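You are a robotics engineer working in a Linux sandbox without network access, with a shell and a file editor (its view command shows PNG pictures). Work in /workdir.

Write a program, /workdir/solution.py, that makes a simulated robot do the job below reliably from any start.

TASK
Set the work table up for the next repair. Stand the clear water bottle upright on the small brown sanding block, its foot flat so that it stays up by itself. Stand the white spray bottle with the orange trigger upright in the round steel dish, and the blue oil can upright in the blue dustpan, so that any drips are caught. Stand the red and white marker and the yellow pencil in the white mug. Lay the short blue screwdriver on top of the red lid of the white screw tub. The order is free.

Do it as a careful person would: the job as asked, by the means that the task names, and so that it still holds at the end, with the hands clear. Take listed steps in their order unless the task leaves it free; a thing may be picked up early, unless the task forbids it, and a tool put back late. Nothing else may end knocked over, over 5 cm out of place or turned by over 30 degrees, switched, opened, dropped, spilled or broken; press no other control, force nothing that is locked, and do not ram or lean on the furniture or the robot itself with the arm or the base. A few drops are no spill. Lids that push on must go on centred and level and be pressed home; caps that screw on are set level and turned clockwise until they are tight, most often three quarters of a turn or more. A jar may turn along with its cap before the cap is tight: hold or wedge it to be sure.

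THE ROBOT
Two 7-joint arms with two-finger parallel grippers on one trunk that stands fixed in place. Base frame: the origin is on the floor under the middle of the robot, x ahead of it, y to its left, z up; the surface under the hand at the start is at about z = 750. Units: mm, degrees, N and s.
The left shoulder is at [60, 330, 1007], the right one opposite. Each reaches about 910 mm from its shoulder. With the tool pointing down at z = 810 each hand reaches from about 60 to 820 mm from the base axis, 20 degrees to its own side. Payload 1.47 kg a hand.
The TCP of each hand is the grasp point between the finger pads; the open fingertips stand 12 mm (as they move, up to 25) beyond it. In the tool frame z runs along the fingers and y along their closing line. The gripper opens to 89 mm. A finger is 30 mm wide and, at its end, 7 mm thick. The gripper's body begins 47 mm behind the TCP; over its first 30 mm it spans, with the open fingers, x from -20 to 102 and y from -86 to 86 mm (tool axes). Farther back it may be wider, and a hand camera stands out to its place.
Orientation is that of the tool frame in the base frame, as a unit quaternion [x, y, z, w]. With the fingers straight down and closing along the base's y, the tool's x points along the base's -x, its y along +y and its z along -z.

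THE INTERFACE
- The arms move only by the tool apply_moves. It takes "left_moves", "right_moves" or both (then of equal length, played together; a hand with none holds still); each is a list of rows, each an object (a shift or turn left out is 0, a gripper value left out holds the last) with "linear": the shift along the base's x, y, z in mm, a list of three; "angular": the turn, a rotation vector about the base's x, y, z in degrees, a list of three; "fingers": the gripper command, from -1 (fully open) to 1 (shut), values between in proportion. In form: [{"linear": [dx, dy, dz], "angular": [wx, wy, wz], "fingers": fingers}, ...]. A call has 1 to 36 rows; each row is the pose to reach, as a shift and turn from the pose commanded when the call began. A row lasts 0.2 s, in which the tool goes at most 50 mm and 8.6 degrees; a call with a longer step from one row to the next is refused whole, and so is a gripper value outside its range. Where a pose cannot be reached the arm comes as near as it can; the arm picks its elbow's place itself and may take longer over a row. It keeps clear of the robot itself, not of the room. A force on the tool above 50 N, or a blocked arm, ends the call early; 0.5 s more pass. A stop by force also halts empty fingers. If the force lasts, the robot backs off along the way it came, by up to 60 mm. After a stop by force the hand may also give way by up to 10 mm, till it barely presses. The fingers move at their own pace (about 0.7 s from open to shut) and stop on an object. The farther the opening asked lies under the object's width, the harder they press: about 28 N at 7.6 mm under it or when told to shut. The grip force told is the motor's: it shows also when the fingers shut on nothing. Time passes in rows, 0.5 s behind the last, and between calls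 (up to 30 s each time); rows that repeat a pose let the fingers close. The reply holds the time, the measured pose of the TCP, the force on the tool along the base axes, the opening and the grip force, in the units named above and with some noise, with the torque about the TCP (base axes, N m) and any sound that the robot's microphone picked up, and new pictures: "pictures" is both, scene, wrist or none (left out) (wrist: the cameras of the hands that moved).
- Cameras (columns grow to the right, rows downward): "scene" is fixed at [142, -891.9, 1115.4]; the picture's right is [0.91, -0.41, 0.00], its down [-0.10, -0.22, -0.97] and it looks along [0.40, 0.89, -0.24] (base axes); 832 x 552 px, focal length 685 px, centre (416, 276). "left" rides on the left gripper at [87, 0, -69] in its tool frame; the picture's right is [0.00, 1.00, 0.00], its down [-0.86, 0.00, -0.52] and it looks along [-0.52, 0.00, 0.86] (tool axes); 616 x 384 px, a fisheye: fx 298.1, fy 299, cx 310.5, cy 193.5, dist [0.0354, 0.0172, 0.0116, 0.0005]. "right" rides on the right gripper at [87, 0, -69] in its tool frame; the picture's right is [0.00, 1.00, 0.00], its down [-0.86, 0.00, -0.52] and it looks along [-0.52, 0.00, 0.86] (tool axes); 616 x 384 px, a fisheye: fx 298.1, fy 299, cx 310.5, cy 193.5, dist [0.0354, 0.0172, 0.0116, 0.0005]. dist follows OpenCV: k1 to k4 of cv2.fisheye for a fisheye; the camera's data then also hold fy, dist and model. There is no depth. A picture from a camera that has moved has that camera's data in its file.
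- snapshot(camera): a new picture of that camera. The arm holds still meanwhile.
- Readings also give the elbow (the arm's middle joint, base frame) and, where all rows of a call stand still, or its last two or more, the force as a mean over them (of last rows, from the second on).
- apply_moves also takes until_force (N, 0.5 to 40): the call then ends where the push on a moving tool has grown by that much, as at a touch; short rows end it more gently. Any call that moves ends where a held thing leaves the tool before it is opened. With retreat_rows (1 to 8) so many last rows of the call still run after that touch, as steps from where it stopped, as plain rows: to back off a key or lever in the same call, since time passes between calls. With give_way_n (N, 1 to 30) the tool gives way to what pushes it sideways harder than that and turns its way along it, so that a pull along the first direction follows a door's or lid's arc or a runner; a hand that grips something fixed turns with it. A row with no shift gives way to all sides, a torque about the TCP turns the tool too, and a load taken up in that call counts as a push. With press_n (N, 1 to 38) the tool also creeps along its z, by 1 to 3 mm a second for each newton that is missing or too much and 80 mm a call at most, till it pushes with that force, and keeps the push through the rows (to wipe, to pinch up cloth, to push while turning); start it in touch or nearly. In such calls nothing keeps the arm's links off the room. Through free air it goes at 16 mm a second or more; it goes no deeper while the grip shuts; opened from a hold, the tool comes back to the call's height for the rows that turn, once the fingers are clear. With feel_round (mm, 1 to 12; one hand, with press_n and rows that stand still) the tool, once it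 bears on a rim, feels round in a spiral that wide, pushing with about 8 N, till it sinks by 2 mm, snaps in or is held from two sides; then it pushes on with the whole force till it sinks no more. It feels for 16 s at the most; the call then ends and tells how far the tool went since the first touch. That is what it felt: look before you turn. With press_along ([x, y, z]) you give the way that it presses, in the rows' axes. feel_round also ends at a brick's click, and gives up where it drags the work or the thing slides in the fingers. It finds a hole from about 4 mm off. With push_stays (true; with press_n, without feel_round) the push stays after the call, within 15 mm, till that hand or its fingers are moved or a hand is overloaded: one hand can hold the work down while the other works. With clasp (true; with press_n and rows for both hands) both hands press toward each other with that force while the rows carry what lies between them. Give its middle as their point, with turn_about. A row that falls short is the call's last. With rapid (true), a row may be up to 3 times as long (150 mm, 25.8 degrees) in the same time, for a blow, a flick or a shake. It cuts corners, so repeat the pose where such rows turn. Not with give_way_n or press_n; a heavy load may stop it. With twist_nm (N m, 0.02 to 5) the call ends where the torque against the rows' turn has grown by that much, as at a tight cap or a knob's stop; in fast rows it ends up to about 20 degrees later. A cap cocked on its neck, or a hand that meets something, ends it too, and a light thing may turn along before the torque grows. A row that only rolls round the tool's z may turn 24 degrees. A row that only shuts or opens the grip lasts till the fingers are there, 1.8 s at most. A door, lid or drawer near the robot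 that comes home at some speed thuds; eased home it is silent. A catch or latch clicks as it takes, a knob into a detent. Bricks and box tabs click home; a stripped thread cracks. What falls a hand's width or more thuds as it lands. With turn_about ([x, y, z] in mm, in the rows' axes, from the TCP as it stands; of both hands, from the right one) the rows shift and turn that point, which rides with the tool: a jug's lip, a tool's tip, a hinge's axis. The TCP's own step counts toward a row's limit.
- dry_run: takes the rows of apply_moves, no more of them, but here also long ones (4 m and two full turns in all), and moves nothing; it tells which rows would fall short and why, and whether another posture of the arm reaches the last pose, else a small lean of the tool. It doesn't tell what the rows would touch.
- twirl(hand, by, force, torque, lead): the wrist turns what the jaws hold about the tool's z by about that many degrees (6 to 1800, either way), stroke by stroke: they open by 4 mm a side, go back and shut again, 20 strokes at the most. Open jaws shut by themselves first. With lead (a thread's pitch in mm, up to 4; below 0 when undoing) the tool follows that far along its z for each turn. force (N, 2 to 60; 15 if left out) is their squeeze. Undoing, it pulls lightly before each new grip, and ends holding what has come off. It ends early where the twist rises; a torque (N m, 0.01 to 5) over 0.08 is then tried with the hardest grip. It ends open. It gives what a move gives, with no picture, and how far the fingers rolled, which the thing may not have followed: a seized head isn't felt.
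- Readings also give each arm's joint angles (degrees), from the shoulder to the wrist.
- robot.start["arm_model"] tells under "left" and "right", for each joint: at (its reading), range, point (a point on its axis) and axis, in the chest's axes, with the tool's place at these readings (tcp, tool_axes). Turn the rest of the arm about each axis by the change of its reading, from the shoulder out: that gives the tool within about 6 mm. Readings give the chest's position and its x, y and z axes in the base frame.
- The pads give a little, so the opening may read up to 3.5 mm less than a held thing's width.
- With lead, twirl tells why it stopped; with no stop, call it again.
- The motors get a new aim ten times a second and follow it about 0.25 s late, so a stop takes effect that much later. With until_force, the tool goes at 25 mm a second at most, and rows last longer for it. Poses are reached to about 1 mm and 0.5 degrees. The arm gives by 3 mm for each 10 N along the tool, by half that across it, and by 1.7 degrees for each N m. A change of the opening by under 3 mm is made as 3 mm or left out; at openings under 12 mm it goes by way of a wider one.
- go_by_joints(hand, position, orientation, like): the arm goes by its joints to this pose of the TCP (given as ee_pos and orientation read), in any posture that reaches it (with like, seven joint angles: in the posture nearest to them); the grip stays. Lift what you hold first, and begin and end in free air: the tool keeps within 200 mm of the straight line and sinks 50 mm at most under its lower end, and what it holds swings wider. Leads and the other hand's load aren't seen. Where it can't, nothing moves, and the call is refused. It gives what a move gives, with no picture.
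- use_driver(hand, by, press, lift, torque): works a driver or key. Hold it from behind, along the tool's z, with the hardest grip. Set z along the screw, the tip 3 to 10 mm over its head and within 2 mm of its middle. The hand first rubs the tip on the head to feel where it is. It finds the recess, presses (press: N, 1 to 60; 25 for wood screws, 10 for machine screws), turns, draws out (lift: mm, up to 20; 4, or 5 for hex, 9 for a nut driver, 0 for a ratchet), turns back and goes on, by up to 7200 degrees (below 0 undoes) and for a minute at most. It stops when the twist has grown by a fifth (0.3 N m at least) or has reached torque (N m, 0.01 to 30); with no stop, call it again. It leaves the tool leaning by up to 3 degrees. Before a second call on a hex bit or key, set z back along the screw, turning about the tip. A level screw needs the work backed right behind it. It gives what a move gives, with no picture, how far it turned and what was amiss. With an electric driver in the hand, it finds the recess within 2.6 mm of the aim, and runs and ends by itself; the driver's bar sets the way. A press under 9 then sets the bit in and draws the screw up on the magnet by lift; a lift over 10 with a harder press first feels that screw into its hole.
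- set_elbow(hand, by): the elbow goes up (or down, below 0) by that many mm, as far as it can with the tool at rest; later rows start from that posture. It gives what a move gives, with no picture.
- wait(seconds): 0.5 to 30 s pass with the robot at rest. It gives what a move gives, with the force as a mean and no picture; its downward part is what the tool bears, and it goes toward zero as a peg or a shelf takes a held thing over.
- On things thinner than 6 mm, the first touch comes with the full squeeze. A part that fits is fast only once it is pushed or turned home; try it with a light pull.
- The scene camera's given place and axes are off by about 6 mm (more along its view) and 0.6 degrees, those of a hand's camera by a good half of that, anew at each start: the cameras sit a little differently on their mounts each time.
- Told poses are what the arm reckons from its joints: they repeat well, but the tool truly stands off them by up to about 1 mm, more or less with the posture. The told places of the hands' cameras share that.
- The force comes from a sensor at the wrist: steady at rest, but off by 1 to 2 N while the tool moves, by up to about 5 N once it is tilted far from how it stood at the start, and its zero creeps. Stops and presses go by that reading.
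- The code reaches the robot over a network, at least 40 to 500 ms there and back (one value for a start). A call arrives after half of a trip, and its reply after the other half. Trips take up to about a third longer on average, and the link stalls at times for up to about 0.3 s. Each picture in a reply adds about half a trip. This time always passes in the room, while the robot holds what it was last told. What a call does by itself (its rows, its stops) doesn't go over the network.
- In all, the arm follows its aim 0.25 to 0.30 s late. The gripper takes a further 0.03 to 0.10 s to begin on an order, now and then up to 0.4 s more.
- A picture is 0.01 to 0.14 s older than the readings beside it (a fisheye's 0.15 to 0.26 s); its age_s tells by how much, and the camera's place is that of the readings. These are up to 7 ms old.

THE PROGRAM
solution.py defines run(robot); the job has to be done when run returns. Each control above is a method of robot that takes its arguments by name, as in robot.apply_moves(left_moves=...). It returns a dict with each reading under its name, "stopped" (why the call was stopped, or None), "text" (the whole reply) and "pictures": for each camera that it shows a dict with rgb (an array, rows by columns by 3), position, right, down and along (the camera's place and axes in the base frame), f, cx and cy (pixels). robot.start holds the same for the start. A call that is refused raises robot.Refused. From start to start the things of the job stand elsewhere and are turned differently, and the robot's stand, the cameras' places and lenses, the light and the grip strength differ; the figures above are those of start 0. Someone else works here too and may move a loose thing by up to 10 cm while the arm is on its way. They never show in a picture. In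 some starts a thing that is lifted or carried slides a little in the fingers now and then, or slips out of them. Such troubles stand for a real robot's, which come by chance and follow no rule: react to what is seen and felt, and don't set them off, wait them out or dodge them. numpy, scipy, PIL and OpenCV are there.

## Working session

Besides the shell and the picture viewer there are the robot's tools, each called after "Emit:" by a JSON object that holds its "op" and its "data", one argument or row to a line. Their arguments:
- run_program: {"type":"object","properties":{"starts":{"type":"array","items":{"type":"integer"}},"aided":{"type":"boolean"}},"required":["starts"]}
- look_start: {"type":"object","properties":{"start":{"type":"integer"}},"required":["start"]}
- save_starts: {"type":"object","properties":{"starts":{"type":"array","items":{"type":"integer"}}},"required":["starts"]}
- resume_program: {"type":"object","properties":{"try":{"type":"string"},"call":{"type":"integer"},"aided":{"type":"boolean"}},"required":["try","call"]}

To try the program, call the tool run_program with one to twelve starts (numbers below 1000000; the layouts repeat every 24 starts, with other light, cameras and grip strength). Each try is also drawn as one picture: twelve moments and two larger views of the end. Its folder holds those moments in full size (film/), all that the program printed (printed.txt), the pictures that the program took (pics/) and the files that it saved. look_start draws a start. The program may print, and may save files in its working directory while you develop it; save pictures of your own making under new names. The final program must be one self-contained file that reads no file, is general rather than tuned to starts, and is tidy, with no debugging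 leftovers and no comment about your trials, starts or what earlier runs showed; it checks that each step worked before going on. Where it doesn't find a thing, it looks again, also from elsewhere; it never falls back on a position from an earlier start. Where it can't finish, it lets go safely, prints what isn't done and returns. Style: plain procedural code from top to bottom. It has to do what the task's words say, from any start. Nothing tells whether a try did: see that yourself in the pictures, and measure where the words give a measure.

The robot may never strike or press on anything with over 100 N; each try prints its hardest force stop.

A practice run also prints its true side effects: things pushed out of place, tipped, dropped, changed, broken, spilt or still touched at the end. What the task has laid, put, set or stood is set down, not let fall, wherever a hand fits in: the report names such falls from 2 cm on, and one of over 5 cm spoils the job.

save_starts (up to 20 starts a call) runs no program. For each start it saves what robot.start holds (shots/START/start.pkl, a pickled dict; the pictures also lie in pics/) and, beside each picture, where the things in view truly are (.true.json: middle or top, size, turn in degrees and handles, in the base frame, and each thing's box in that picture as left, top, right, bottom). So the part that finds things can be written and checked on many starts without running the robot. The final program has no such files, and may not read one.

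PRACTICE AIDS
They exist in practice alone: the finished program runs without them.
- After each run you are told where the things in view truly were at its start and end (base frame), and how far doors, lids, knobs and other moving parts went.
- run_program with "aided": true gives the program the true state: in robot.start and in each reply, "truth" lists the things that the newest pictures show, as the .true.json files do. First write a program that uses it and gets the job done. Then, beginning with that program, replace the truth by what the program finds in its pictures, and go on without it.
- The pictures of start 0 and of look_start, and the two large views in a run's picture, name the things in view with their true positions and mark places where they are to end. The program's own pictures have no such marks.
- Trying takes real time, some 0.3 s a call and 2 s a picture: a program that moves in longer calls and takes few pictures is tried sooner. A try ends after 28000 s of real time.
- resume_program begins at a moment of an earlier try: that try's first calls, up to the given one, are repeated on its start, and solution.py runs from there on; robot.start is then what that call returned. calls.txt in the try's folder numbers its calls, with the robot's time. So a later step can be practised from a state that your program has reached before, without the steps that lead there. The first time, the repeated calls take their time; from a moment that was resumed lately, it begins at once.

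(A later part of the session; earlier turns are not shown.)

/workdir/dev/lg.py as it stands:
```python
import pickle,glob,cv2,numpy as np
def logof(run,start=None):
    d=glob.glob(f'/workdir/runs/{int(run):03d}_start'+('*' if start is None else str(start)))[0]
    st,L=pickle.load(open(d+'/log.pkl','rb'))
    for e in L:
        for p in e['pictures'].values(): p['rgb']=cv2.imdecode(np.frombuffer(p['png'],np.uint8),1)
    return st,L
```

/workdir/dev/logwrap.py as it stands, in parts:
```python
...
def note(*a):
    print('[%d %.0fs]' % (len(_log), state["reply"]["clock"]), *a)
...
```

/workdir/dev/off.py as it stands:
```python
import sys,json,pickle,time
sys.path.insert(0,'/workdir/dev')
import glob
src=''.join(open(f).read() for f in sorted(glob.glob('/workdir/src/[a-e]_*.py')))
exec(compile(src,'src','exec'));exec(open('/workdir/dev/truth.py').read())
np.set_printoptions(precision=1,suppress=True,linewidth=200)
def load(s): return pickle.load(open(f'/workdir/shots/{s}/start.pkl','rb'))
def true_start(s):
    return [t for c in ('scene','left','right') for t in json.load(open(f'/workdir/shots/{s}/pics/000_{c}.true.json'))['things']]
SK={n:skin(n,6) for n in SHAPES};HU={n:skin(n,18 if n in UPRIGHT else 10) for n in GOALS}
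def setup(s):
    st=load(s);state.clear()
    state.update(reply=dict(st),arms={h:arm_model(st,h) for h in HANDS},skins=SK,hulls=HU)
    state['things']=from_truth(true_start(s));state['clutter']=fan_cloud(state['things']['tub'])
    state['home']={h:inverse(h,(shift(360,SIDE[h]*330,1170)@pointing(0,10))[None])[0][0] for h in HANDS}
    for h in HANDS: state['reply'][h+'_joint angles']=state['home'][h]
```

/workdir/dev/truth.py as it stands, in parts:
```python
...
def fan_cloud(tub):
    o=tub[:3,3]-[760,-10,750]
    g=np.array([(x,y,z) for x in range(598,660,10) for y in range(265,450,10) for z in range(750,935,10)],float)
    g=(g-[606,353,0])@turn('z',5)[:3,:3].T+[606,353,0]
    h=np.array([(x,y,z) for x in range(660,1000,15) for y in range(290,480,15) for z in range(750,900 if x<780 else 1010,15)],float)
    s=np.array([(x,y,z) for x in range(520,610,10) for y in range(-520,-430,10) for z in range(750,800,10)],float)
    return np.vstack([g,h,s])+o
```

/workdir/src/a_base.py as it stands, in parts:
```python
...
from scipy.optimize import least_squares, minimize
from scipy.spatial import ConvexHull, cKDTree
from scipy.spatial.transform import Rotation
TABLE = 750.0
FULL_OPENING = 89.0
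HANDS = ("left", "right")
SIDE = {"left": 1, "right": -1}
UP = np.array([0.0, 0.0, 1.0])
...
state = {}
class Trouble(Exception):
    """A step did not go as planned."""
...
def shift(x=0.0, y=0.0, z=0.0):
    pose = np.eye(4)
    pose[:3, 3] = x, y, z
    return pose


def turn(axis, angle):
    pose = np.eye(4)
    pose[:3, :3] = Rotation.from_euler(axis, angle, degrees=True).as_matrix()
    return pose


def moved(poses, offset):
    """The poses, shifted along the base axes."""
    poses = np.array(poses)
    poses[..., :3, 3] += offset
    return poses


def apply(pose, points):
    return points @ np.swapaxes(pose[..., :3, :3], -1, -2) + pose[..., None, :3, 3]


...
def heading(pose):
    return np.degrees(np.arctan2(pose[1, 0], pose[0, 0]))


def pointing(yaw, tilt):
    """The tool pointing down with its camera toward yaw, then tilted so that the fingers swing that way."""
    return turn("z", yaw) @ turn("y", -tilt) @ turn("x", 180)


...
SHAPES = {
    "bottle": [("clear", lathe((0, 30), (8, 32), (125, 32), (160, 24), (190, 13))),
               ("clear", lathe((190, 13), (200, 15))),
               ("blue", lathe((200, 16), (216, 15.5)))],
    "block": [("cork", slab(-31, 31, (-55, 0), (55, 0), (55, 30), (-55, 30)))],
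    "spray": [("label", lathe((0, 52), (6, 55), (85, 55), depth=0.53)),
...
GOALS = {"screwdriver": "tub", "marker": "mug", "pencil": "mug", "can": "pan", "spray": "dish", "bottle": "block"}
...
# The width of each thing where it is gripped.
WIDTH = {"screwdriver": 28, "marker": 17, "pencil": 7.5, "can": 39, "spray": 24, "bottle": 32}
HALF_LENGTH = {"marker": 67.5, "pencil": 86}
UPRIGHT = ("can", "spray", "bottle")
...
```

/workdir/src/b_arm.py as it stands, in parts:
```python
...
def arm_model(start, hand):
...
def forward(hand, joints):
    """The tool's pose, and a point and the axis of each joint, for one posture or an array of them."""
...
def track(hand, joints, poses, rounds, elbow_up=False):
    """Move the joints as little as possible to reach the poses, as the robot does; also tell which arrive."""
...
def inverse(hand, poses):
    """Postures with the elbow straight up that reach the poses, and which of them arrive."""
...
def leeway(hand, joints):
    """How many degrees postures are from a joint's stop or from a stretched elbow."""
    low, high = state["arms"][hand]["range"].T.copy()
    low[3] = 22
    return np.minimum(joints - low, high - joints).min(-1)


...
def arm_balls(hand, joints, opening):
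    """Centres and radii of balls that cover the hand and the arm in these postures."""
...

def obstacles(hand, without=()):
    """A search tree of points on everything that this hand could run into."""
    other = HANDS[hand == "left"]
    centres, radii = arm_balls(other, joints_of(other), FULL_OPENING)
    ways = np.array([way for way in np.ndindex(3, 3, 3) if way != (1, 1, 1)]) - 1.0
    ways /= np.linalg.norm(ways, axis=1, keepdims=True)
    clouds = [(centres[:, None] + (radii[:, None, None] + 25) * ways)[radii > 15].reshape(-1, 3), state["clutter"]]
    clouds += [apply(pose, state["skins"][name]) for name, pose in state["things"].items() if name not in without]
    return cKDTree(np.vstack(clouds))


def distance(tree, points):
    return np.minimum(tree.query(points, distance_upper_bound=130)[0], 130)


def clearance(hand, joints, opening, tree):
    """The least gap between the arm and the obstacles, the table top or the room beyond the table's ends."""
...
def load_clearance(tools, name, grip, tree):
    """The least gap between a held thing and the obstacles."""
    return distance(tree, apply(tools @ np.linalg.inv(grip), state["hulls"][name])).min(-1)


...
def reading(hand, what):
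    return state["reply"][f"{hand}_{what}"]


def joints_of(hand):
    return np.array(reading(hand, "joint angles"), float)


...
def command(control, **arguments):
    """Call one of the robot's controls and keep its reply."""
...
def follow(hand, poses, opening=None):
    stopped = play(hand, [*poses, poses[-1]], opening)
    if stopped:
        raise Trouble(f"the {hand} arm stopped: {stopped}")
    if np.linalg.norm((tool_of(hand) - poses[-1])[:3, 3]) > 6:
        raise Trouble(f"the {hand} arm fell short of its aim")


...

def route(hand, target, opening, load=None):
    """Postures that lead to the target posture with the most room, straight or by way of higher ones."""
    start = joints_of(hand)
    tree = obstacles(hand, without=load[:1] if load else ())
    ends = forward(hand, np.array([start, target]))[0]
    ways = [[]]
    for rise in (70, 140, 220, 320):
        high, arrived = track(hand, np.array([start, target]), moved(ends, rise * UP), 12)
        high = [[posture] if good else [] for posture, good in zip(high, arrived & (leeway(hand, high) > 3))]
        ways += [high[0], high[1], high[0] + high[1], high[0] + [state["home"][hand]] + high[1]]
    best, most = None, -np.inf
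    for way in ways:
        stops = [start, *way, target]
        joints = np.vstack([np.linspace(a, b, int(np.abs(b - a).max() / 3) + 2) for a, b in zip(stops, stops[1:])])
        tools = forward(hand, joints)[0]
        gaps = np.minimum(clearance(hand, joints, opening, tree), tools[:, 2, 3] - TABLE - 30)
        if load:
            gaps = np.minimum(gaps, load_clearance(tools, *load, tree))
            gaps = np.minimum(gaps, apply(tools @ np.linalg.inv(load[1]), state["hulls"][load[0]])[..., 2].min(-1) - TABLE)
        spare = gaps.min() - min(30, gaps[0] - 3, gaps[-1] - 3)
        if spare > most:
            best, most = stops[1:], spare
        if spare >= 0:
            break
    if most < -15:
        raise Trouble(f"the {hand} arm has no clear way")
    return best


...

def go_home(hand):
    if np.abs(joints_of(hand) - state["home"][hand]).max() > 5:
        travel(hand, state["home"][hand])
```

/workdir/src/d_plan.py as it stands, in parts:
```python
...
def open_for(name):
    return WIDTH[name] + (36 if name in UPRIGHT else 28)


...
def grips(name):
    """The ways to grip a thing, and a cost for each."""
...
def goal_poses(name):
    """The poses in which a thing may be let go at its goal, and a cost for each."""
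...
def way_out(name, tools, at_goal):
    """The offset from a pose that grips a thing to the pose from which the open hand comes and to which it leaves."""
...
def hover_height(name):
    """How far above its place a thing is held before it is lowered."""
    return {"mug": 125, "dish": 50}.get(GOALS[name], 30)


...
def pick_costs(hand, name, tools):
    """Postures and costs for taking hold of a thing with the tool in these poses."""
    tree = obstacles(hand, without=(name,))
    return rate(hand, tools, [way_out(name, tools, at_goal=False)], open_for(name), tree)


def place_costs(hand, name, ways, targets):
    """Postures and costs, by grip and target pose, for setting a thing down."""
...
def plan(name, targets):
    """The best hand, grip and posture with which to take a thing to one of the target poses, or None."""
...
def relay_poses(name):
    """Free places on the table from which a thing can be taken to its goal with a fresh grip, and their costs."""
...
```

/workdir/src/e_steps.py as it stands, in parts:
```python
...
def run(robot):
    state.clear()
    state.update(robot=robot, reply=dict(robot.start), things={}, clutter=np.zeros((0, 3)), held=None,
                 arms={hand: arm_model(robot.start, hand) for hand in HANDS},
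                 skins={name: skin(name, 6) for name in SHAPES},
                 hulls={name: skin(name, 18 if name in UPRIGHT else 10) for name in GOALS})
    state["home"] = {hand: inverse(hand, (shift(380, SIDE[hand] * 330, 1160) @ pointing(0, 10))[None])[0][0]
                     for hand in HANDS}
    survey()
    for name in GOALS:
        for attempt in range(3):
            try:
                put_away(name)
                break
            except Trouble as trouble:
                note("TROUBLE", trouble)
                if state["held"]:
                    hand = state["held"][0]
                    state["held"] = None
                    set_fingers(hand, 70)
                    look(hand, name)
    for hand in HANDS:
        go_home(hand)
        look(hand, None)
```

View /workdir/dev/o.png

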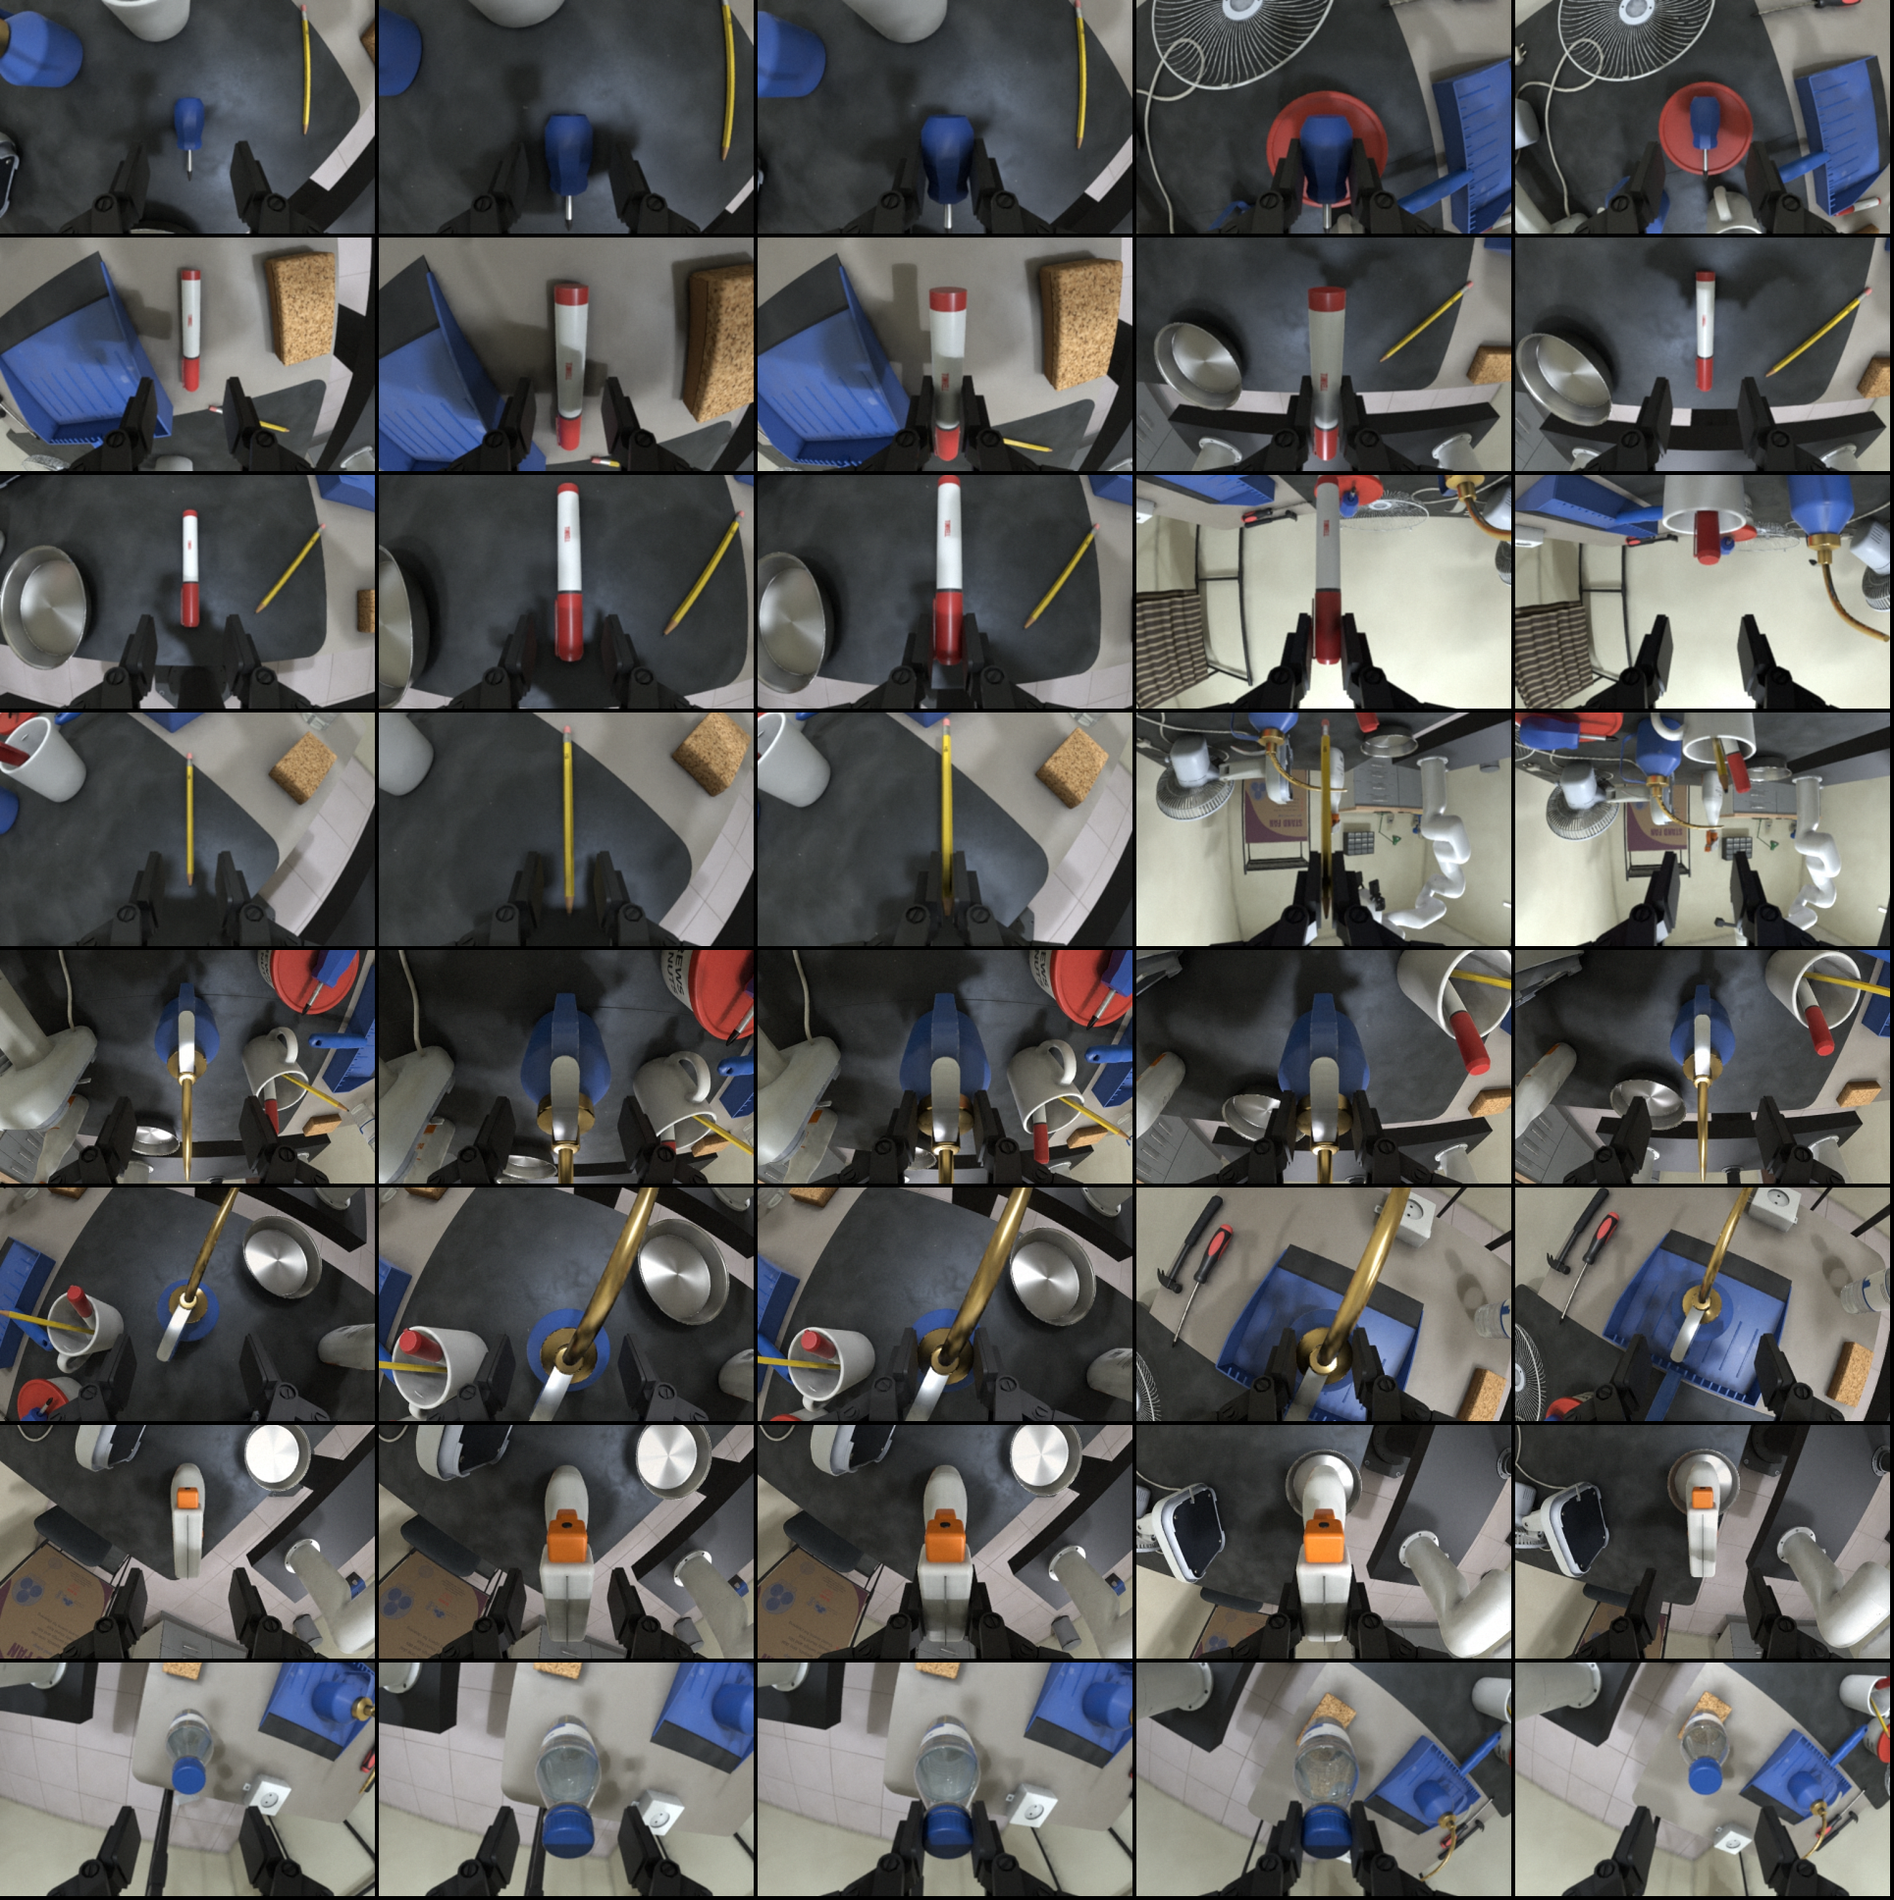

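```bash
cd /workdir; cat runs/006_start6/printed.txt | cut -c1-220; echo; cat runs/006_start4/printed.txt | cut -c1-220; grep -n -i refus runs/006_start6/calls.txt | head
```

```text
[14 22s] plan screwdriver left 7 25
[21 35s] touch False [-0.3  0.2 -3.7] [-0.3, -0.1, 0.5]
[23 38s] grip screwdriver 30.4 24.1
[32 54s] place touch True [-0.1 -0.8  0. ] [-0.3, 0.1, 1.1]
[35 58s] plan marker right 9 35
[45 78s] touch True [ 0.3 -0.5 -2.1] [-0.8, 0.2, 0.5]
[47 82s] grip marker 16.8 23.8
[55 100s] place touch True [ 0.7 -0.3  0.8] [-1.2, 0.1, 0.9]
[56 100s]   ~slid marker pen [37.  1. 51.] -> [47.  1. 37.] [626. -69. 822.] tilt 112 open 44.9
[58 104s] plan pencil right 11 45
[68 122s] touch True [ 0.1 -0.1 -0.7] [-0.9, -0.6, 1.1]
[70 125s] grip pencil 7.7 24.4
[72 128s] TROUBLE go_by_joints was refused: it found no way there; nothing moved
[73 128s]   ~moved pencil [450.  35. 804.] -> [447.  34. 754.] tilt 0 yaw 175.0
[74 130s] plan pencil right 11 45
[80 141s] touch True [ 0.8  0.2 -1. ] [-0.7, -0.1, 1.2]
[82 145s] grip pencil 7.7 23.8
[84 147s] TROUBLE go_by_joints was refused: it found no way there; nothing moved
[85 147s]   ~moved pencil [447.  34. 804.] -> [443.  32. 754.] tilt 18 yaw 175.0
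[86 150s] plan pencil right 11 45
[92 162s] touch True [-0.7 -0.1 -1. ] [-0.5, 0.0, 1.0]
[94 165s] grip pencil 7.7 23.5
[96 167s] TROUBLE go_by_joints was refused: it found no way there; nothing moved
[97 167s]   ~moved pencil [444.  32. 804.] -> [440.  34. 754.] tilt 18 yaw 175.0
[98 170s] relay can left 6
[107 193s] grip can 40.0 24.0
[109 195s] carry height 35 44
[114 211s] place touch True [0.2 0.2 0.2] [-0.1, 0.1, -2.0]
[117 216s] TROUBLE no hand can take the can to the pan
[117 216s] relay can left 5
[123 232s] grip can 40.0 23.3
[125 234s] carry height 35 22
[129 245s] place touch True [-0.  -0.3  0.3] [-0.2, 0.2, -1.5]
[132 250s] TROUBLE no hand can take the can to the pan
[132 250s] TROUBLE no hand can take the can to the pan
[132 250s] plan spray left 1 0
[140 270s] grip spray 24.0 23.5
[142 272s] carry height 64 22
[146 284s] place touch True [-0.2  0.6  0.4] [-0.1, -0.2, -4.7]
[149 288s] plan bottle right 1 0
[156 301s] grip bottle 31.3 24.2
[158 303s] carry height 60 17
[162 313s] place touch True [ 0.  -0.2  0. ] [0.4, -0.3, -1.9]
real 490 s, cpu 32, in calls 456

[14 20s] plan screwdriver right 8 25
[21 32s] touch False [ 0.9  0.5 -3.1] [-0.5, -0.4, 0.0]
[23 35s] grip screwdriver 30.4 28.0
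[33 48s]   ~slid stubby screwdriver [24. -1. 28.] -> [23. -1. 31.] [718.  92. 840.] tilt 3 open 30.4
[34 52s] place touch True [0.6 1.7 1.4] [-0.8, -0.6, 0.3]
[37 57s] plan marker right 8 35
[45 71s] touch False [ 0.6 -0.1 -2. ] [-0.5, -0.9, 2.5]
[47 74s] grip marker 16.8 27.8
[58 94s] place touch True [-0.5  0.6  2.2] [-0.4, -0.6, 0.4]
[59 94s]   ~slid marker pen [35.  1. 53.] -> [47.  3. 40.] [536. 109. 821.] tilt 114 open 44.8
[61 99s] relay pencil right 8
[62 105s] TROUBLE the right arm has no clear way
[62 105s] relay pencil right 8
[63 111s] TROUBLE the right arm has no clear way
[63 111s] relay pencil right 8
[64 117s] TROUBLE the right arm has no clear way
[64 117s] TROUBLE no hand can take the can to the pan
[64 117s] TROUBLE no hand can take the can to the pan
[64 117s] TROUBLE no hand can take the can to the pan
[64 117s] plan spray left 4 0
[72 156s] grip spray 24.0 27.8
[74 158s] carry height 64 32
[75 158s]   ~slid degreaser spray [ -0.  -0. 120.] -> [ -1.  -0. 124.] [336. 310. 945.] tilt 1 open 24.0
[78 169s] place touch True [-0.1  0.5  4.9] [-0.3, 0.2, -6.0]
[81 174s] plan bottle right 1 0
[88 184s] grip bottle 31.2 27.5
[90 186s] carry height 60 17
[94 194s] place touch True [ 0.2  0.6 -0.2] [-0.2, -0.4, -2.2]
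real 324 s, cpu 47, in calls 277
```

```bash
cd /workdir; sed -n 60,100p runs/006_start6/calls.txt | cut -c1-260; cat dev/dbg.py
```

```text
60 108.5 s go_by_joints
61 110.2 s go_by_joints
62 111.9 s go_by_joints
63 113.6 s go_by_joints
64 115.2 s go_by_joints
65 115.5 s snapshot
66 118.4 s apply_moves
67 118.7 s snapshot
68 121.7 s apply_moves
69 123.0 s apply_moves
70 125.0 s apply_moves
71 127.6 s apply_moves
72 127.9 s snapshot
73 130.5 s apply_moves
74 130.8 s snapshot
75 133.9 s apply_moves
76 135.0 s go_by_joints
77 135.3 s snapshot
78 138.2 s apply_moves
79 138.4 s snapshot
80 141.3 s apply_moves
81 142.7 s apply_moves
82 144.7 s apply_moves
83 147.2 s apply_moves
84 147.5 s snapshot
85 150.5 s apply_moves
86 150.7 s snapshot
87 154.2 s apply_moves
88 155.3 s go_by_joints
89 155.6 s snapshot
90 158.4 s apply_moves
91 158.6 s snapshot
92 161.5 s apply_moves
93 162.9 s apply_moves
94 164.8 s apply_moves
95 167.4 s apply_moves
96 167.7 s snapshot
97 170.3 s apply_moves
98 170.6 s snapshot
99 179.7 s go_by_joints
100 181.9 s go_by_joints
from off import *
def show(s,n,place=False,hands=HANDS):
    setup(s);ways,c=grips(n)
    for h in hands:
        if not place: T=state['things'][n]@ways;tree=obstacles(h,(n,))
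        else:
            g=ways[place];T=goal_poses(n)[0]@g;tree=obstacles(h,(n,))
        q,ok=inverse(h,T);cen,rad=arm_balls(h,q,open_for(n));d=distance(tree,cen)-rad
        for i in range(len(T)):
            if place and not ok[i]:continue
            k=d[i].argmin()
            print(h[0],i,'yaw%4.0f t%3.0f'%(heading(T[i]),np.degrees(np.arcsin(T[i][2,0]))),ok[i],q[i].round(),'lee %.0f'%leeway(h,q[i]),'gap %.0f'%d[i,k],'ball',k,cen[i,k].round())
if __name__=='__main__':
    show(0,'marker');show(9,'screwdriver',place=17)
```

```bash
cd /workdir/dev; cat >> off.py <<'E'
from lg import logof
def at(run,start,i):
    st,L=logof(run,start);state.clear()
    rep=dict(st)
    for e in L[:i+1]: rep.update({k:v for k,v in e.items() if k!='pictures'})
    state.update(reply=rep,arms={h:arm_model(st,h) for h in HANDS},skins=SK,hulls=HU,things=L[min(i+1,len(L)-1)]['things'],held=L[i]['held'])
    state['clutter']=fan_cloud(state['things']['tub'])
    state['home']={h:inverse(h,(shift(380,SIDE[h]*330,1160)@pointing(0,10))[None])[0][0] for h in HANDS}
    return st,L
E
python -c "
from off import *
st,L=at(6,6,71)
h,n,g=state['held'];T=goal_poses(n)
ends,costs=place_costs(h,n,g[None],T);costs=costs[0]+np.abs(ends[0]-joints_of(h)).sum(-1)/80
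i=np.argmin(costs);above=moved(T[0][i]@g,hover_height(n)*UP);tg=track(h,ends[0,i],above,8)[0]
print(joints_of(h),tg,state['arms'][h]['range'])
R=route(h,tg,7,(n,g));print(R)
s=joints_of(h)
for q in np.linspace(s,R[0],10): print(q.round(),forward(h,q)[0][:3,3],forward(h,q)[0][:3,2].round(2))
for e in L[57:72]: print(e['call'],np.round(e.get('right_joint angles',0)),e.get('right_ee_pos'),np.round(e['args'].get('like',0)))
"
```

```text
[ 58.1  12.8   3.3 133.6 -77.3  42.2 131.1] [ 46.   16.8   1.5 103.3 -70.7  64.  -68.3] [[-175.  175.]
 [-116.  118.]
 [-175.  175.]
 [  -3.  181.]
 [-175.  175.]
 [ -95.  178.]
 [-175.  175.]]
[array([ 46. ,  13.2,   2.1,  98.1, -66.8,  67.7, -77. ]), array([ 46. ,  16.8,   1.5, 103.3, -70.7,  64. , -68.3])]
[ 58.  13.   3. 134. -77.  42. 131.] [382.1  40.7 829.3] [ 0.7 -0.1 -0.7]
[ 57.  13.   3. 130. -76.  45. 108.] [412.4  46.4 856.4] [ 0.7 -0.1 -0.7]
[ 55.  13.   3. 126. -75.  48.  85.] [441.4  48.7 884.7] [ 0.8 -0.1 -0.6]
[ 54.  13.   3. 122. -74.  51.  62.] [468.9  47.9 913.8] [ 0.8 -0.1 -0.6]
[ 53.  13.   3. 118. -73.  54.  39.] [494.6  44.  943.6] [ 0.8 -0.2 -0.6]
[ 51.  13.   3. 114. -71.  56.  15.] [518.4  37.3 973.8] [ 0.8 -0.2 -0.6]
[ 50.  13.   3. 110. -70.  59.  -8.] [ 540.1   27.8 1004.1] [ 0.8 -0.3 -0.5]
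[ 49.  13.   2. 106. -69.  62. -31.] [ 559.5   16.  1034.3] [ 0.8 -0.3 -0.5]
[ 47.  13.   2. 102. -68.  65. -54.] [ 576.5    2.  1064.3] [ 0.8 -0.4 -0.5]
[ 46.  13.   2.  98. -67.  68. -77.] [ 591.1  -14.  1093.7] [ 0.8 -0.4 -0.5]
snapshot 0 None 0
apply_moves [  4.  22.  -2. 109.  76.  66.  55.] [617.8, -125.3, 942.8] 0
go_by_joints [  4.  16.  -2. 107.  72.  68.  63.] [617.4, -125.0, 1013.7] [  4.  16.  -2. 107.  72.  68.  63.]
go_by_joints [ 17.  14.   0. 114.  36.  62.  79.] [498.0, -82.1, 902.4] [ 18.  14.  -1. 114.  36.  62.  79.]
go_by_joints [ 31.  12.   2. 121.  -0.  56.  96.] [437.8, -84.8, 851.7] [ 33.  12.   0. 121.   0.  56.  95.]
go_by_joints [ 44.  10.   4. 128. -36.  51. 111.] [417.4, -49.1, 846.9] [ 47.  10.   1. 128. -36.  50. 111.]
go_by_joints [ 55.   8.  10. 135. -72.  46. 127.] [363.5, 42.9, 856.9] [ 62.   8.   3. 135. -71.  45. 127.]
snapshot 0 None 0
apply_moves [ 59.  19.   2. 132. -83.  41. 138.] [381.7, 40.7, 788.9] 0
snapshot 0 None 0
apply_moves [ 59.  21.   2. 132. -84.  41. 140.] [381.5, 40.9, 778.2] 0
apply_moves [ 59.  21.   2. 132. -84.  41. 140.] [381.6, 41.1, 779.0] 0
apply_moves [ 59.  21.   2. 132. -84.  41. 140.] [381.6, 41.1, 779.0] 0
apply_moves [ 58.  13.   3. 134. -77.  42. 131.] [381.9, 40.6, 829.3] 0
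snapshot 0 None 0
```

```bash
cd /workdir/dev; python -c "
from off import *
st,L=at(6,4,61)
n='pencil';w=plan(n,relay_poses(n));h=w['hand'];P=state['things'][n]
print({k:(v[:3,3].round(),round(heading(v))) for k,v in state['things'].items()})
tg=track(h,w['posture'],moved(P@w['grip'],way_out(n,P@w['grip'],False)),8)[0]
print(joints_of(h),tg,forward(h,tg)[0])
tree=obstacles(h)
for q in (joints_of(h),tg,state['home'][h]):
  c,r=arm_balls(h,q,35);d=distance(tree,c)-r;print(clearance(h,q,35,tree),d.min(),c[d.argmin()])
for rise in (70,140,220,320):
  hi,ok=track(h,np.array([joints_of(h),tg]),moved(forward(h,np.array([joints_of(h),tg]))[0],rise*UP),12);print(rise,hi,ok,leeway(h,hi),clearance(h,hi,35,tree))
for q in np.linspace(joints_of(h),state['home'][h],10):
  c,r=arm_balls(h,q,35);d=distance(tree,c)-r;print(q,clearance(h,q,35,tree),c[d.argmin()])
"
```

```text
{'marker': (array([529., 112., 818.]), -22), 'mug': (array([550., 100., 750.]), 0), 'pencil': (array([455., 202., 750.]), -90), 'can': (array([658., 275., 750.]), 4), 'pan': (array([ 610., -170.,  750.]), -90), 'screwdriver': (array([719.,  92., 815.]), 180), 'tub': (array([710.,  90., 750.]), 0), 'bottle': (array([ 350., -310.,  750.]), -90), 'block': (array([ 310., -170.,  750.]), -90), 'spray': (array([466., 622., 750.]), -110), 'dish': (array([336., 311., 750.]), 10)}
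[ 61.4  28.1   5.1  99.7 -73.2  71.  -57. ] [ 53.4  44.5   0.   70.    0.   65.5 -36.6] [[  0.    1.   -0.  455. ]
 [  1.    0.    0.  202. ]
 [ -0.    0.   -1.  860.5]
 [  0.    0.    0.    1. ]]
43.28677075846236 43.28677075846236 [498.3 140.6 924.4]
32.90083978573108 32.90083978573108 [ 455.   202.  1140.5]
60.0 60.0 [ -69.5 -364.9 1274.9]
70 [[ 61.2  22.7   5.8  97.1 -70.4  73.9 -64.8]
 [ 53.4  42.2   0.   62.4   0.   75.4 -36.6]] [ True  True] [75.1 40.4] [56.8 11.9]
140 [[ 61.2  19.1   6.4  92.1 -67.9  77.5 -72.9]
 [ 53.4  44.2   0.   47.6   0.   88.3 -36.6]] [ True  True] [70.1 25.6] [20.4  5.5]
220 [[ 61.3  17.6   7.3  82.9 -66.1  82.6 -82.4]
 [ 53.4  46.9   0.1  30.7  -0.  102.  -36.6]] [ True False] [60.9  8.7] [ 5.8 12.6]
320 [[ 62.7  21.1   7.8  64.  -65.8  90.5 -95.8]
 [ 53.4  39.8   0.1  30.7  -0.  107.6 -36.6]] [ True False] [42.   8.7] [-28.1  -3.2]
[ 61.4  28.1   5.1  99.7 -73.2  71.  -57. ] 43.28677075846236 [498.3 140.6 924.4]
[ 54.6  21.    4.5 101.9 -65.1  72.7 -50.7] 54.12972394780229 [ 304.8  163.1 1127.7]
[ 47.8  13.9   4.  104.1 -56.9  74.4 -44.3] 60.0 [ 166.1 -259.5 1278.1]
[ 40.9   6.8   3.4 106.3 -48.8  76.1 -38. ] 60.0 [ 147.7 -295.9 1291.4]
[ 34.1  -0.4   2.8 108.5 -40.7  77.8 -31.7] 60.0 [ 121.4 -327.4 1300.2]
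[ 27.3  -7.5   2.3 110.7 -32.5  79.5 -25.3] 60.0 [  88.6 -352.1 1304.3]
[ 20.5 -14.6   1.7 112.9 -24.4  81.2 -19. ] 60.0 [  51.  -368.9 1303.9]
[ 13.6 -21.7   1.1 115.1 -16.3  82.9 -12.7] 60.0 [  10.7 -376.8 1298.7]
[  6.8 -28.8   0.6 117.3  -8.1  84.7  -6.3] 60.0 [ -30.2 -375.4 1289. ]
[ -0.  -35.9   0.  119.6   0.   86.4   0. ] 60.0 [ -69.5 -364.9 1274.9]
```

```bash
cd /workdir; df -h . | tail -1; du -sh runs; python - <<'E'
import re
s=open('src/b_arm.py').read()
a=s.index('def route(');b=s.index('def go_home')
new='''def gaps_along(hand, start, end, tree, load):
    """The room that the arm and its load have at each step from one posture straight to another."""
    joints = np.linspace(start, end, int(np.abs(end - start).max() / 3) + 2)
    tools = forward(hand, joints)[0]
    gaps = np.minimum(clearance(hand, joints, reading(hand, "opening"), tree), tools[:, 2, 3] - TABLE - 30)
    if load:
        lowest = apply(tools @ np.linalg.inv(load[1]), state["hulls"][load[0]])[..., 2].min(-1)
        gaps = np.minimum(gaps, np.minimum(load_clearance(tools, *load, tree), lowest - TABLE))
    return gaps


def route(hand, target, load=None):
    """Postures that lead to the target posture by a short way with enough room."""
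    tree = obstacles(hand, without=load[:1] if load else ())
    stops = [joints_of(hand), target, state["home"][hand]]
    between = np.linspace(stops[0], target, 4)
    for offset in ((0, 0, 50), (0, 0, 110), (0, 0, 200), (-100, 0, 110), (-100, 0, 260), (0, SIDE[hand] * 120, 170)):
        high, arrived = track(hand, between, moved(forward(hand, between)[0], offset), 12)
        stops += list(high[arrived & (leeway(hand, high) > 3)])
    stops = np.array(stops)
    costs, checked = 30 + np.abs(stops[:, None] - stops).max(-1), set()
    while True:
        before = shortest_path(costs, indices=0, return_predecessors=True)[1]
        if before[1] < 0:
            raise Trouble(f"the {hand} arm has no clear way")
        way = [1]
        while way[0] != 0:
            way.insert(0, before[way[0]])
        unchecked = set(zip(way, way[1:])) - checked
        if not unchecked:
            return stops[way[1:]]
        for a, b in unchecked:
            gaps = gaps_along(hand, stops[a], stops[b], tree, load)
            given = min(gaps[0] if a == 0 else 40, gaps[-1] if b == 1 else 40) - 3
            costs[a, b] += 12 * max(0, min(given, 35) - gaps.min()) if gaps.min() > min(given, 6) else np.inf
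        checked |= unchecked


def travel(hand, target, load=None):
    """Go to a posture through free air, in hops short enough to keep to the checked path."""
    for stop in route(hand, target, load):
        hops = int((np.abs(stop - joints_of(hand)) / [45, 45, 45, 45, 45, 45, 100]).max()) + 1
        for joints in np.linspace(joints_of(hand), stop, hops + 1)[1:]:
            pose = forward(hand, joints)[0]
            try:
                reply = command("go_by_joints", hand=hand, position=pose[:3, 3].tolist(), like=joints.tolist(),
                                orientation=Rotation.from_matrix(pose[:3, :3]).as_quat().tolist())
            except Trouble:
                note("refused hop", joints_of(hand), joints.round())
                follow(hand, forward(hand, np.linspace(joints_of(hand), joints, 30))[0])
                continue
            if reply["stopped"]:
                raise Trouble(f"the {hand} arm stopped: {reply['stopped']}")


'''
open('src/b_arm.py','w').write(s[:a]+new+s[b:])
s=open('src/a_base.py').read()
s=s.replace('from scipy.spatial import ConvexHull','from scipy.sparse.csgraph import shortest_path\nfrom scipy.spatial import ConvexHull').replace('"screwdriver": 28','"screwdriver": 30')
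open('src/a_base.py','w').write(s)
E
cd dev; python -c "
from off import *
st,L=at(6,4,61)
for h in HANDS:
  for x,y,z,yaw,t in ((380,330,1160,0,10),(330,380,1200,0,25),(340,400,1220,0,35),(360,400,1220,-20,35),(300,400,1200,0,30),(380,400,1240,-25,45)):
    q,ok=inverse(h,(shift(x,SIDE[h]*y,z)@pointing(SIDE[h]*yaw,t))[None]);c,r=arm_balls(h,q[0],89)
    print(h,(x,y,z,yaw,t),q[0],ok,leeway(h,q[0]).round(),'y range',(c[:,1]-r).min().round(),(c[:,1]+r).max().round(),'x',(c[:,0]-r).min().round(),(c[:,0]+r).max().round())
  print(st[h+'_joint angles'])
"
```

```text
/dev/vda        252G  1.9G   80G   3% /
299M	runs
left (380, 330, 1160, 0, 10) [  0.  -35.9   0.  119.6   0.   86.4   0. ] [ True] 61.0 y range 225.0 435.0 x -140.0 477.0
left (330, 380, 1200, 0, 25) [-16.3 -53.4   0.  127.4   6.9  82.  -15.8] [ True] 54.0 y range 169.0 467.0 x -216.0 400.0
left (340, 400, 1220, 0, 35) [-24.9 -56.8   0.  130.3  14.5  74.5 -24.8] [ True] 51.0 y range 137.0 487.0 x -221.0 390.0
left (360, 400, 1220, -20, 35) [-33.9 -47.9   0.  124.7  27.9  81.8 -52.6] [ True] 56.0 y range 129.0 505.0 x -181.0 408.0
left (300, 400, 1200, 0, 30) [-29.9 -60.9   0.  131.8  14.6  82.7 -28.4] [ True] 49.0 y range 115.0 487.0 x -227.0 360.0
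left (380, 400, 1240, -25, 45) [-39.5 -46.4   0.  125.   40.3  80.9 -63.7] [ True] 56.0 y range 121.0 534.0 x -168.0 417.0
[62.4, -41.7, -35.3, 126.6, -22.6, 89.4, -145.2]
right (380, 330, 1160, 0, 10) [ -0.  -35.9   0.  119.6   0.   86.4   0. ] [ True] 61.0 y range -435.0 -225.0 x -139.0 477.0
right (330, 380, 1200, 0, 25) [-16.4 -53.4   0.  127.3   6.9  82.  -15.9] [ True] 54.0 y range -467.0 -169.0 x -216.0 400.0
right (340, 400, 1220, 0, 35) [-24.9 -56.7   0.  130.3  14.5  74.5 -24.8] [ True] 51.0 y range -487.0 -137.0 x -221.0 390.0
right (360, 400, 1220, -20, 35) [-33.9 -47.9   0.  124.7  27.9  81.8 -52.6] [ True] 56.0 y range -505.0 -129.0 x -181.0 408.0
right (300, 400, 1200, 0, 30) [-29.9 -60.9   0.  131.8  14.6  82.7 -28.4] [ True] 49.0 y range -487.0 -115.0 x -227.0 360.0
right (380, 400, 1240, -25, 45) [-39.5 -46.3   0.  124.9  40.3  80.9 -63.7] [ True] 56.0 y range -534.0 -121.0 x -168.0 417.0
[39.6, -15.3, 6.8, 100.7, 1.8, 94.5, -133.6]
```

```bash
cd /workdir; python - <<'E'
s=open('src/e_steps.py').read()
s=s.replace('''(shift(380, SIDE[hand] * 330, 1160) @ pointing(0, 10))[None])[0][0]
                     for hand in HANDS}''','''watch_pose(hand)[None])[0][0] for hand in HANDS}''')
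open('src/e_steps.py','w').write(s)
s=open('src/b_arm.py').read()
s=s.replace('''def go_home(hand):''','''def watch_pose(hand):
    """Where an idle hand waits: high up on its own side, with its camera on the table."""
    return shift(380, SIDE[hand] * 360, 1175) @ turn("x", -SIDE[hand] * 15) @ pointing(0, 30)


def go_home(hand):''')
open('src/b_arm.py','w').write(s)
s=open('dev/off.py').read()
s=s.replace("(shift(360,SIDE[h]*330,1170)@pointing(0,10))[None]","watch_pose(h)[None]").replace("(shift(380,SIDE[h]*330,1160)@pointing(0,10))[None]","watch_pose(h)[None]")
open('dev/off.py','w').write(s)
E
cd dev; python -c "
from off import *
st,L=at(6,6,117)
for h in HANDS:
  q=state['home'][h];c,r=arm_balls(h,q,89);print(q,'y range',(c[:,1]-r).min().round(),(c[:,1]+r).max().round(),'x',(c[:,0]-r).min().round(),(c[:,0]+r).max().round())
  state['reply'][h+'_joint angles']=q
print({k:(v[:3,3].round(),round(heading(v))) for k,v in state['things'].items()})
n='can';ways,c=grips(n)
for h in HANDS:
  q,m=pick_costs(h,n,state['things'][n]@ways);e,t=place_costs(h,n,ways,goal_poses(n))
  print(h,m,t.min(1))
print(plan(n,goal_poses(n)))
"
```

```text
[-21.1 -49.3   0.  132.9  24.   73.2 -19.3] y range 160.0 473.0 x -198.0 440.0
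[-21.1 -49.2   0.  132.8  24.   73.2 -19.3] y range -473.0 -160.0 x -198.0 440.0
{'marker': (array([625., -77., 819.]), 81), 'mug': (array([629., -51., 750.]), -45), 'pencil': (array([440.,  34., 750.]), 175), 'can': (array([630., 121., 750.]), -150), 'pan': (array([ 745., -305.,  750.]), -5), 'screwdriver': (array([817., -13., 821.]), 162), 'tub': (array([810., -10., 750.]), 0), 'bottle': (array([ 450., -410.,  750.]), -90), 'block': (array([ 410., -270.,  750.]), -90), 'spray': (array([532., 385., 750.]), -22), 'dish': (array([455., 198., 750.]), -174)}
left [2.6 0.  0.  1.3 0.  0.  0.  0.  0.  0.  0.  0.  0.  0.  0.  1.4 0.  0.  1.7 0.3 0. ] [inf inf inf inf inf inf inf inf inf inf inf inf inf inf inf inf inf inf inf inf inf]
right [inf inf inf 1.2 inf 4.9 0.  inf 3.8 0.  6.1 1.6 0.  0.  0.  0.  4.4 2.2 0.4 7.3 4. ] [0. 0. 0. 0. 0. 0. 0. 0. 0. 0. 0. 0. 0. 0. 0. 0. 0. 0. 0. 0. 0.]
{'cost': np.float64(2.4029186082115195), 'hand': 'right', 'grip': array([[ -0.9,   0. ,  -0.5,   3.3],
       [  0. ,   1. ,   0. ,  -0. ],
       [  0.5,   0. ,  -0.9, 122.8],
       [  0. ,   0. ,   0. ,   1. ]]), 'posture': array([ 38.7,  37.9,   0. ,  91.2, -11.9,  21.7,  18.6]), 'pose': array([[  -0.9,   -0.4,    0. ,  734.8],
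       [   0.4,   -0.9,    0. , -304.2],
       [   0. ,    0. ,    1. ,  753.5],
       [   0. ,    0. ,    0. ,    1. ]]), 'end': array([  3.9,  29.7,   0. , 101.6, -32.4,  25. ,  53.7])}
```

```bash
cd /workdir; python - <<'E'
s=open('src/b_arm.py').read()
s=s.replace('''def obstacles(hand, without=()):
    """A search tree of points on everything that this hand could run into."""
    other = HANDS[hand == "left"]
    centres, radii = arm_balls(other, joints_of(other), FULL_OPENING)''','''def other_hand(hand):
    return HANDS[hand == "left"]


def obstacles(hand, without=(), parked=True):
    """A search tree of points on everything that this hand could run into, with the other arm parked or as it is."""
    other = other_hand(hand)
    centres, radii = arm_balls(other, state["home"][other] if parked else joints_of(other), FULL_OPENING)''')
s=s.replace("tree = obstacles(hand, without=load[:1] if load else ())","tree = obstacles(hand, without=load[:1] if load else (), parked=False)")
open('src/b_arm.py','w').write(s)
s=open('src/d_plan.py').read()
s=s.rstrip()+'''


def plan_from(name, pose):
    """The plan that would take a thing to its goal if it stood in this pose."""
    now, state["things"][name] = state["things"][name], pose
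    way = plan(name, goal_poses(name))
    state["things"][name] = now
    return way


def plan_step(name):
    """A plan that takes a thing to its goal or, if that is hard, to a place on the table that makes it easy."""
    direct = plan(name, goal_poses(name))
    if direct and direct["cost"] < 25:
        return direct
    poses, costs = relay_poses(name)
    for _ in range(5):
        first = plan(name, (poses, costs)) if len(poses) else None
        if first is None:
            break
        second = plan_from(name, first["pose"])
        if second and (direct is None or max(first["cost"], second["cost"]) + 8 < direct["cost"]):
            return dict(first, relay=(poses, costs + 10 * (np.abs(poses - first["pose"]).max((1, 2)) > 0)))
        others = np.abs(poses - first["pose"])[:, :2].dot([60, 0, 0, 1]).max(1) > 45
        poses, costs = poses[others], costs[others]
    return direct


'''
open('src/d_plan.py','w').write(s)
E
cat > dev/tplan.py <<'E'
from off import *
def jiggle(rng,n):
    for k in range(50):
        a=rng.uniform(0,6.28);P=moved(state['things'][n],rng.uniform(40,100)*np.array([np.cos(a),np.sin(a),0]))
        if distance(obstacles('left',(n,)),apply(P,SK[n])).min()>12 and P[0,3]>state['things']['block'][0,3]-30 and P[1,3]>state['things']['bottle'][1,3]-60: state['things'][n]=P;return
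def go(h,q,load=None):
    r=route(h,q,load);state['reply'][h+'_joint angles']=q;return len(r)
J=int(sys.argv[1])
for s in map(int,sys.argv[2:]):
    setup(s);out=[];rng=np.random.default_rng(s+100*J);t=time.time()
    if J:
        for n in rng.choice([n for n in SHAPES],3,replace=False): jiggle(rng,n)
    todo=list(GOALS);steps=0
    while todo and steps<14:
        for n in todo:
            p=plan_step(n)
            if p: break
            out.append(n[:4]+' defer')
        else: out.append('STUCK');break
        steps+=1;h=p['hand'];tag=''
        try:
            o=other_hand(h);go(o,state['home'][o]);state['reply'][h+'_opening']=open_for(n)
            T=state['things'][n]@p['grip'];k=go(h,track(h,p['posture'],moved(T,way_out(n,T,False)),8)[0])
            G=p['pose']@p['grip'];k2=0
            if n not in UPRIGHT:
                state['reply'][h+'_joint angles']=track(h,p['posture'],moved(T,50*UP),8)[0];state['reply'][h+'_opening']=WIDTH[n]
                k2=go(h,track(h,p['end'],moved(G,hover_height(n)*UP),8)[0],(n,p['grip']))
            state['reply'][h+'_joint angles']=track(h,p['end'],moved(G,way_out(n,G,True)),8)[0];state['reply'][h+'_opening']=open_for(n)
            tag='%d%d'%(k,k2)
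        except Trouble as e: tag='NOROUTE'
        out.append('%s %s%s %.0f %s'%(n[:4],'RELAY ' if 'relay' in p else '',h[0],p['cost'],tag))
        state['things'][n]=p['pose']
        if 'relay' not in p: todo.remove(n)
    print(s,' | '.join(out),'(%.0fs)'%(time.time()-t),flush=True)
E
cd dev; (OMP_NUM_THREADS=1 python tplan.py 0 $(seq 0 11) > /tmp/a.txt 2>&1 &  OMP_NUM_THREADS=1 python tplan.py 0 $(seq 12 23) > /tmp/b.txt 2>&1; wait); cat /tmp/a.txt /tmp/b.txt
```

```text
0 scre r 4 22 | mark RELAY r 13 12 | mark l 8 12 | penc r 12 12 | can RELAY l 3 10 | can r 1 10 | spra l 1 10 | bott r 1 10 (21s)
1 scre r 5 12 | mark l 7 12 | penc r 11 12 | can RELAY l 12 10 | can r 1 10 | spra l 1 10 | bott r 0 10 (18s)
2 scre RELAY r 16 12 | scre l 5 12 | mark l 10 12 | penc r 12 12 | can r 2 20 | spra l 1 10 | bott r 0 10 (12s)
3 scre l 6 12 | mark l 22 22 | penc l 13 12 | can r 5 10 | spra l 1 10 | bott r 1 10 (6s)
4 scre r 9 12 | mark r 8 22 | penc RELAY l 7 21 | penc r 11 22 | can RELAY l 4 10 | can l 3 10 | spra l 2 20 | bott r 1 10 (35s)
5 scre r 5 12 | mark r 9 22 | penc l 10 12 | can RELAY l 5 20 | can r 1 10 | spra l 0 10 | bott r 1 10 (18s)
6 scre l 7 12 | mark r 9 12 | penc r 11 21 | can RELAY l 6 10 | can r 2 10 | spra l 1 10 | bott r 1 10 (18s)
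7 scre r 19 12 | mark l 18 12 | penc l 14 11 | can r 5 10 | spra l 1 10 | bott r 1 10 (5s)
8 scre r 5 12 | mark l 20 12 | penc r 13 12 | can RELAY l 4 10 | can r 1 10 | spra l 1 10 | bott r 1 10 (20s)
9 scre l 15 11 | mark l 8 22 | penc l 15 22 | can r 3 10 | spra l 1 10 | bott r 0 10 (5s)
10 scre r 5 12 | mark r 8 22 | penc r 14 12 | can r 2 20 | spra l 0 10 | bott r 1 10 (7s)
11 scre l 5 12 | mark l 9 12 | penc l 14 12 | can RELAY l 5 20 | can r 0 10 | spra l 1 10 | bott r 1 10 (29s)
12 scre l 5 12 | mark RELAY r 10 11 | mark l 8 12 | penc l 14 12 | can r 3 10 | spra l 1 10 | bott r 1 10 (11s)
13 scre l 4 12 | mark l 7 12 | penc l 13 21 | can RELAY l 2 20 | can r 2 10 | spra l 1 10 | bott r 1 10 (15s)
14 scre r 5 12 | mark l 9 12 | penc l 13 22 | can RELAY l 4 20 | can l 3 10 | spra l 2 20 | bott r 1 10 (15s)
15 scre l 20 12 | mark l 8 22 | penc r 15 12 | can r 2 20 | spra l 1 10 | bott r 0 10 (7s)
16 scre r 4 12 | mark r 9 22 | penc r 10 12 | can RELAY l 4 10 | can r 1 10 | spra l 1 10 | bott r 1 10 (16s)
17 scre r 3 12 | mark l 14 23 | penc l 15 22 | can RELAY l 4 20 | can r 2 10 | spra l 1 10 | bott r 1 10 (24s)
18 scre r 10 12 | mark l 9 12 | penc r 12 12 | can RELAY l 5 10 | can r 1 10 | spra l 1 10 | bott r 1 10 (14s)
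19 scre r 6 12 | mark l 8 12 | penc l 13 12 | can RELAY l 4 20 | can r 1 10 | spra l 1 10 | bott r 1 10 (22s)
20 scre l 6 22 | mark l 11 12 | penc RELAY r 9 11 | penc r 13 12 | can l 10 10 | spra l 1 10 | bott r 1 10 (11s)
21 scre r 5 12 | mark r 10 12 | penc r 13 22 | can r 4 20 | spra l 1 10 | bott r 0 10 (6s)
22 scre r 5 12 | mark r 9 12 | penc l 19 11 | can l 3 20 | spra l 1 20 | bott r 1 10 (5s)
23 scre r 18 12 | mark RELAY l 11 12 | mark r 9 12 | penc l 13 21 | can r 2 10 | spra l 1 10 | bott r 1 10 (12s)
```

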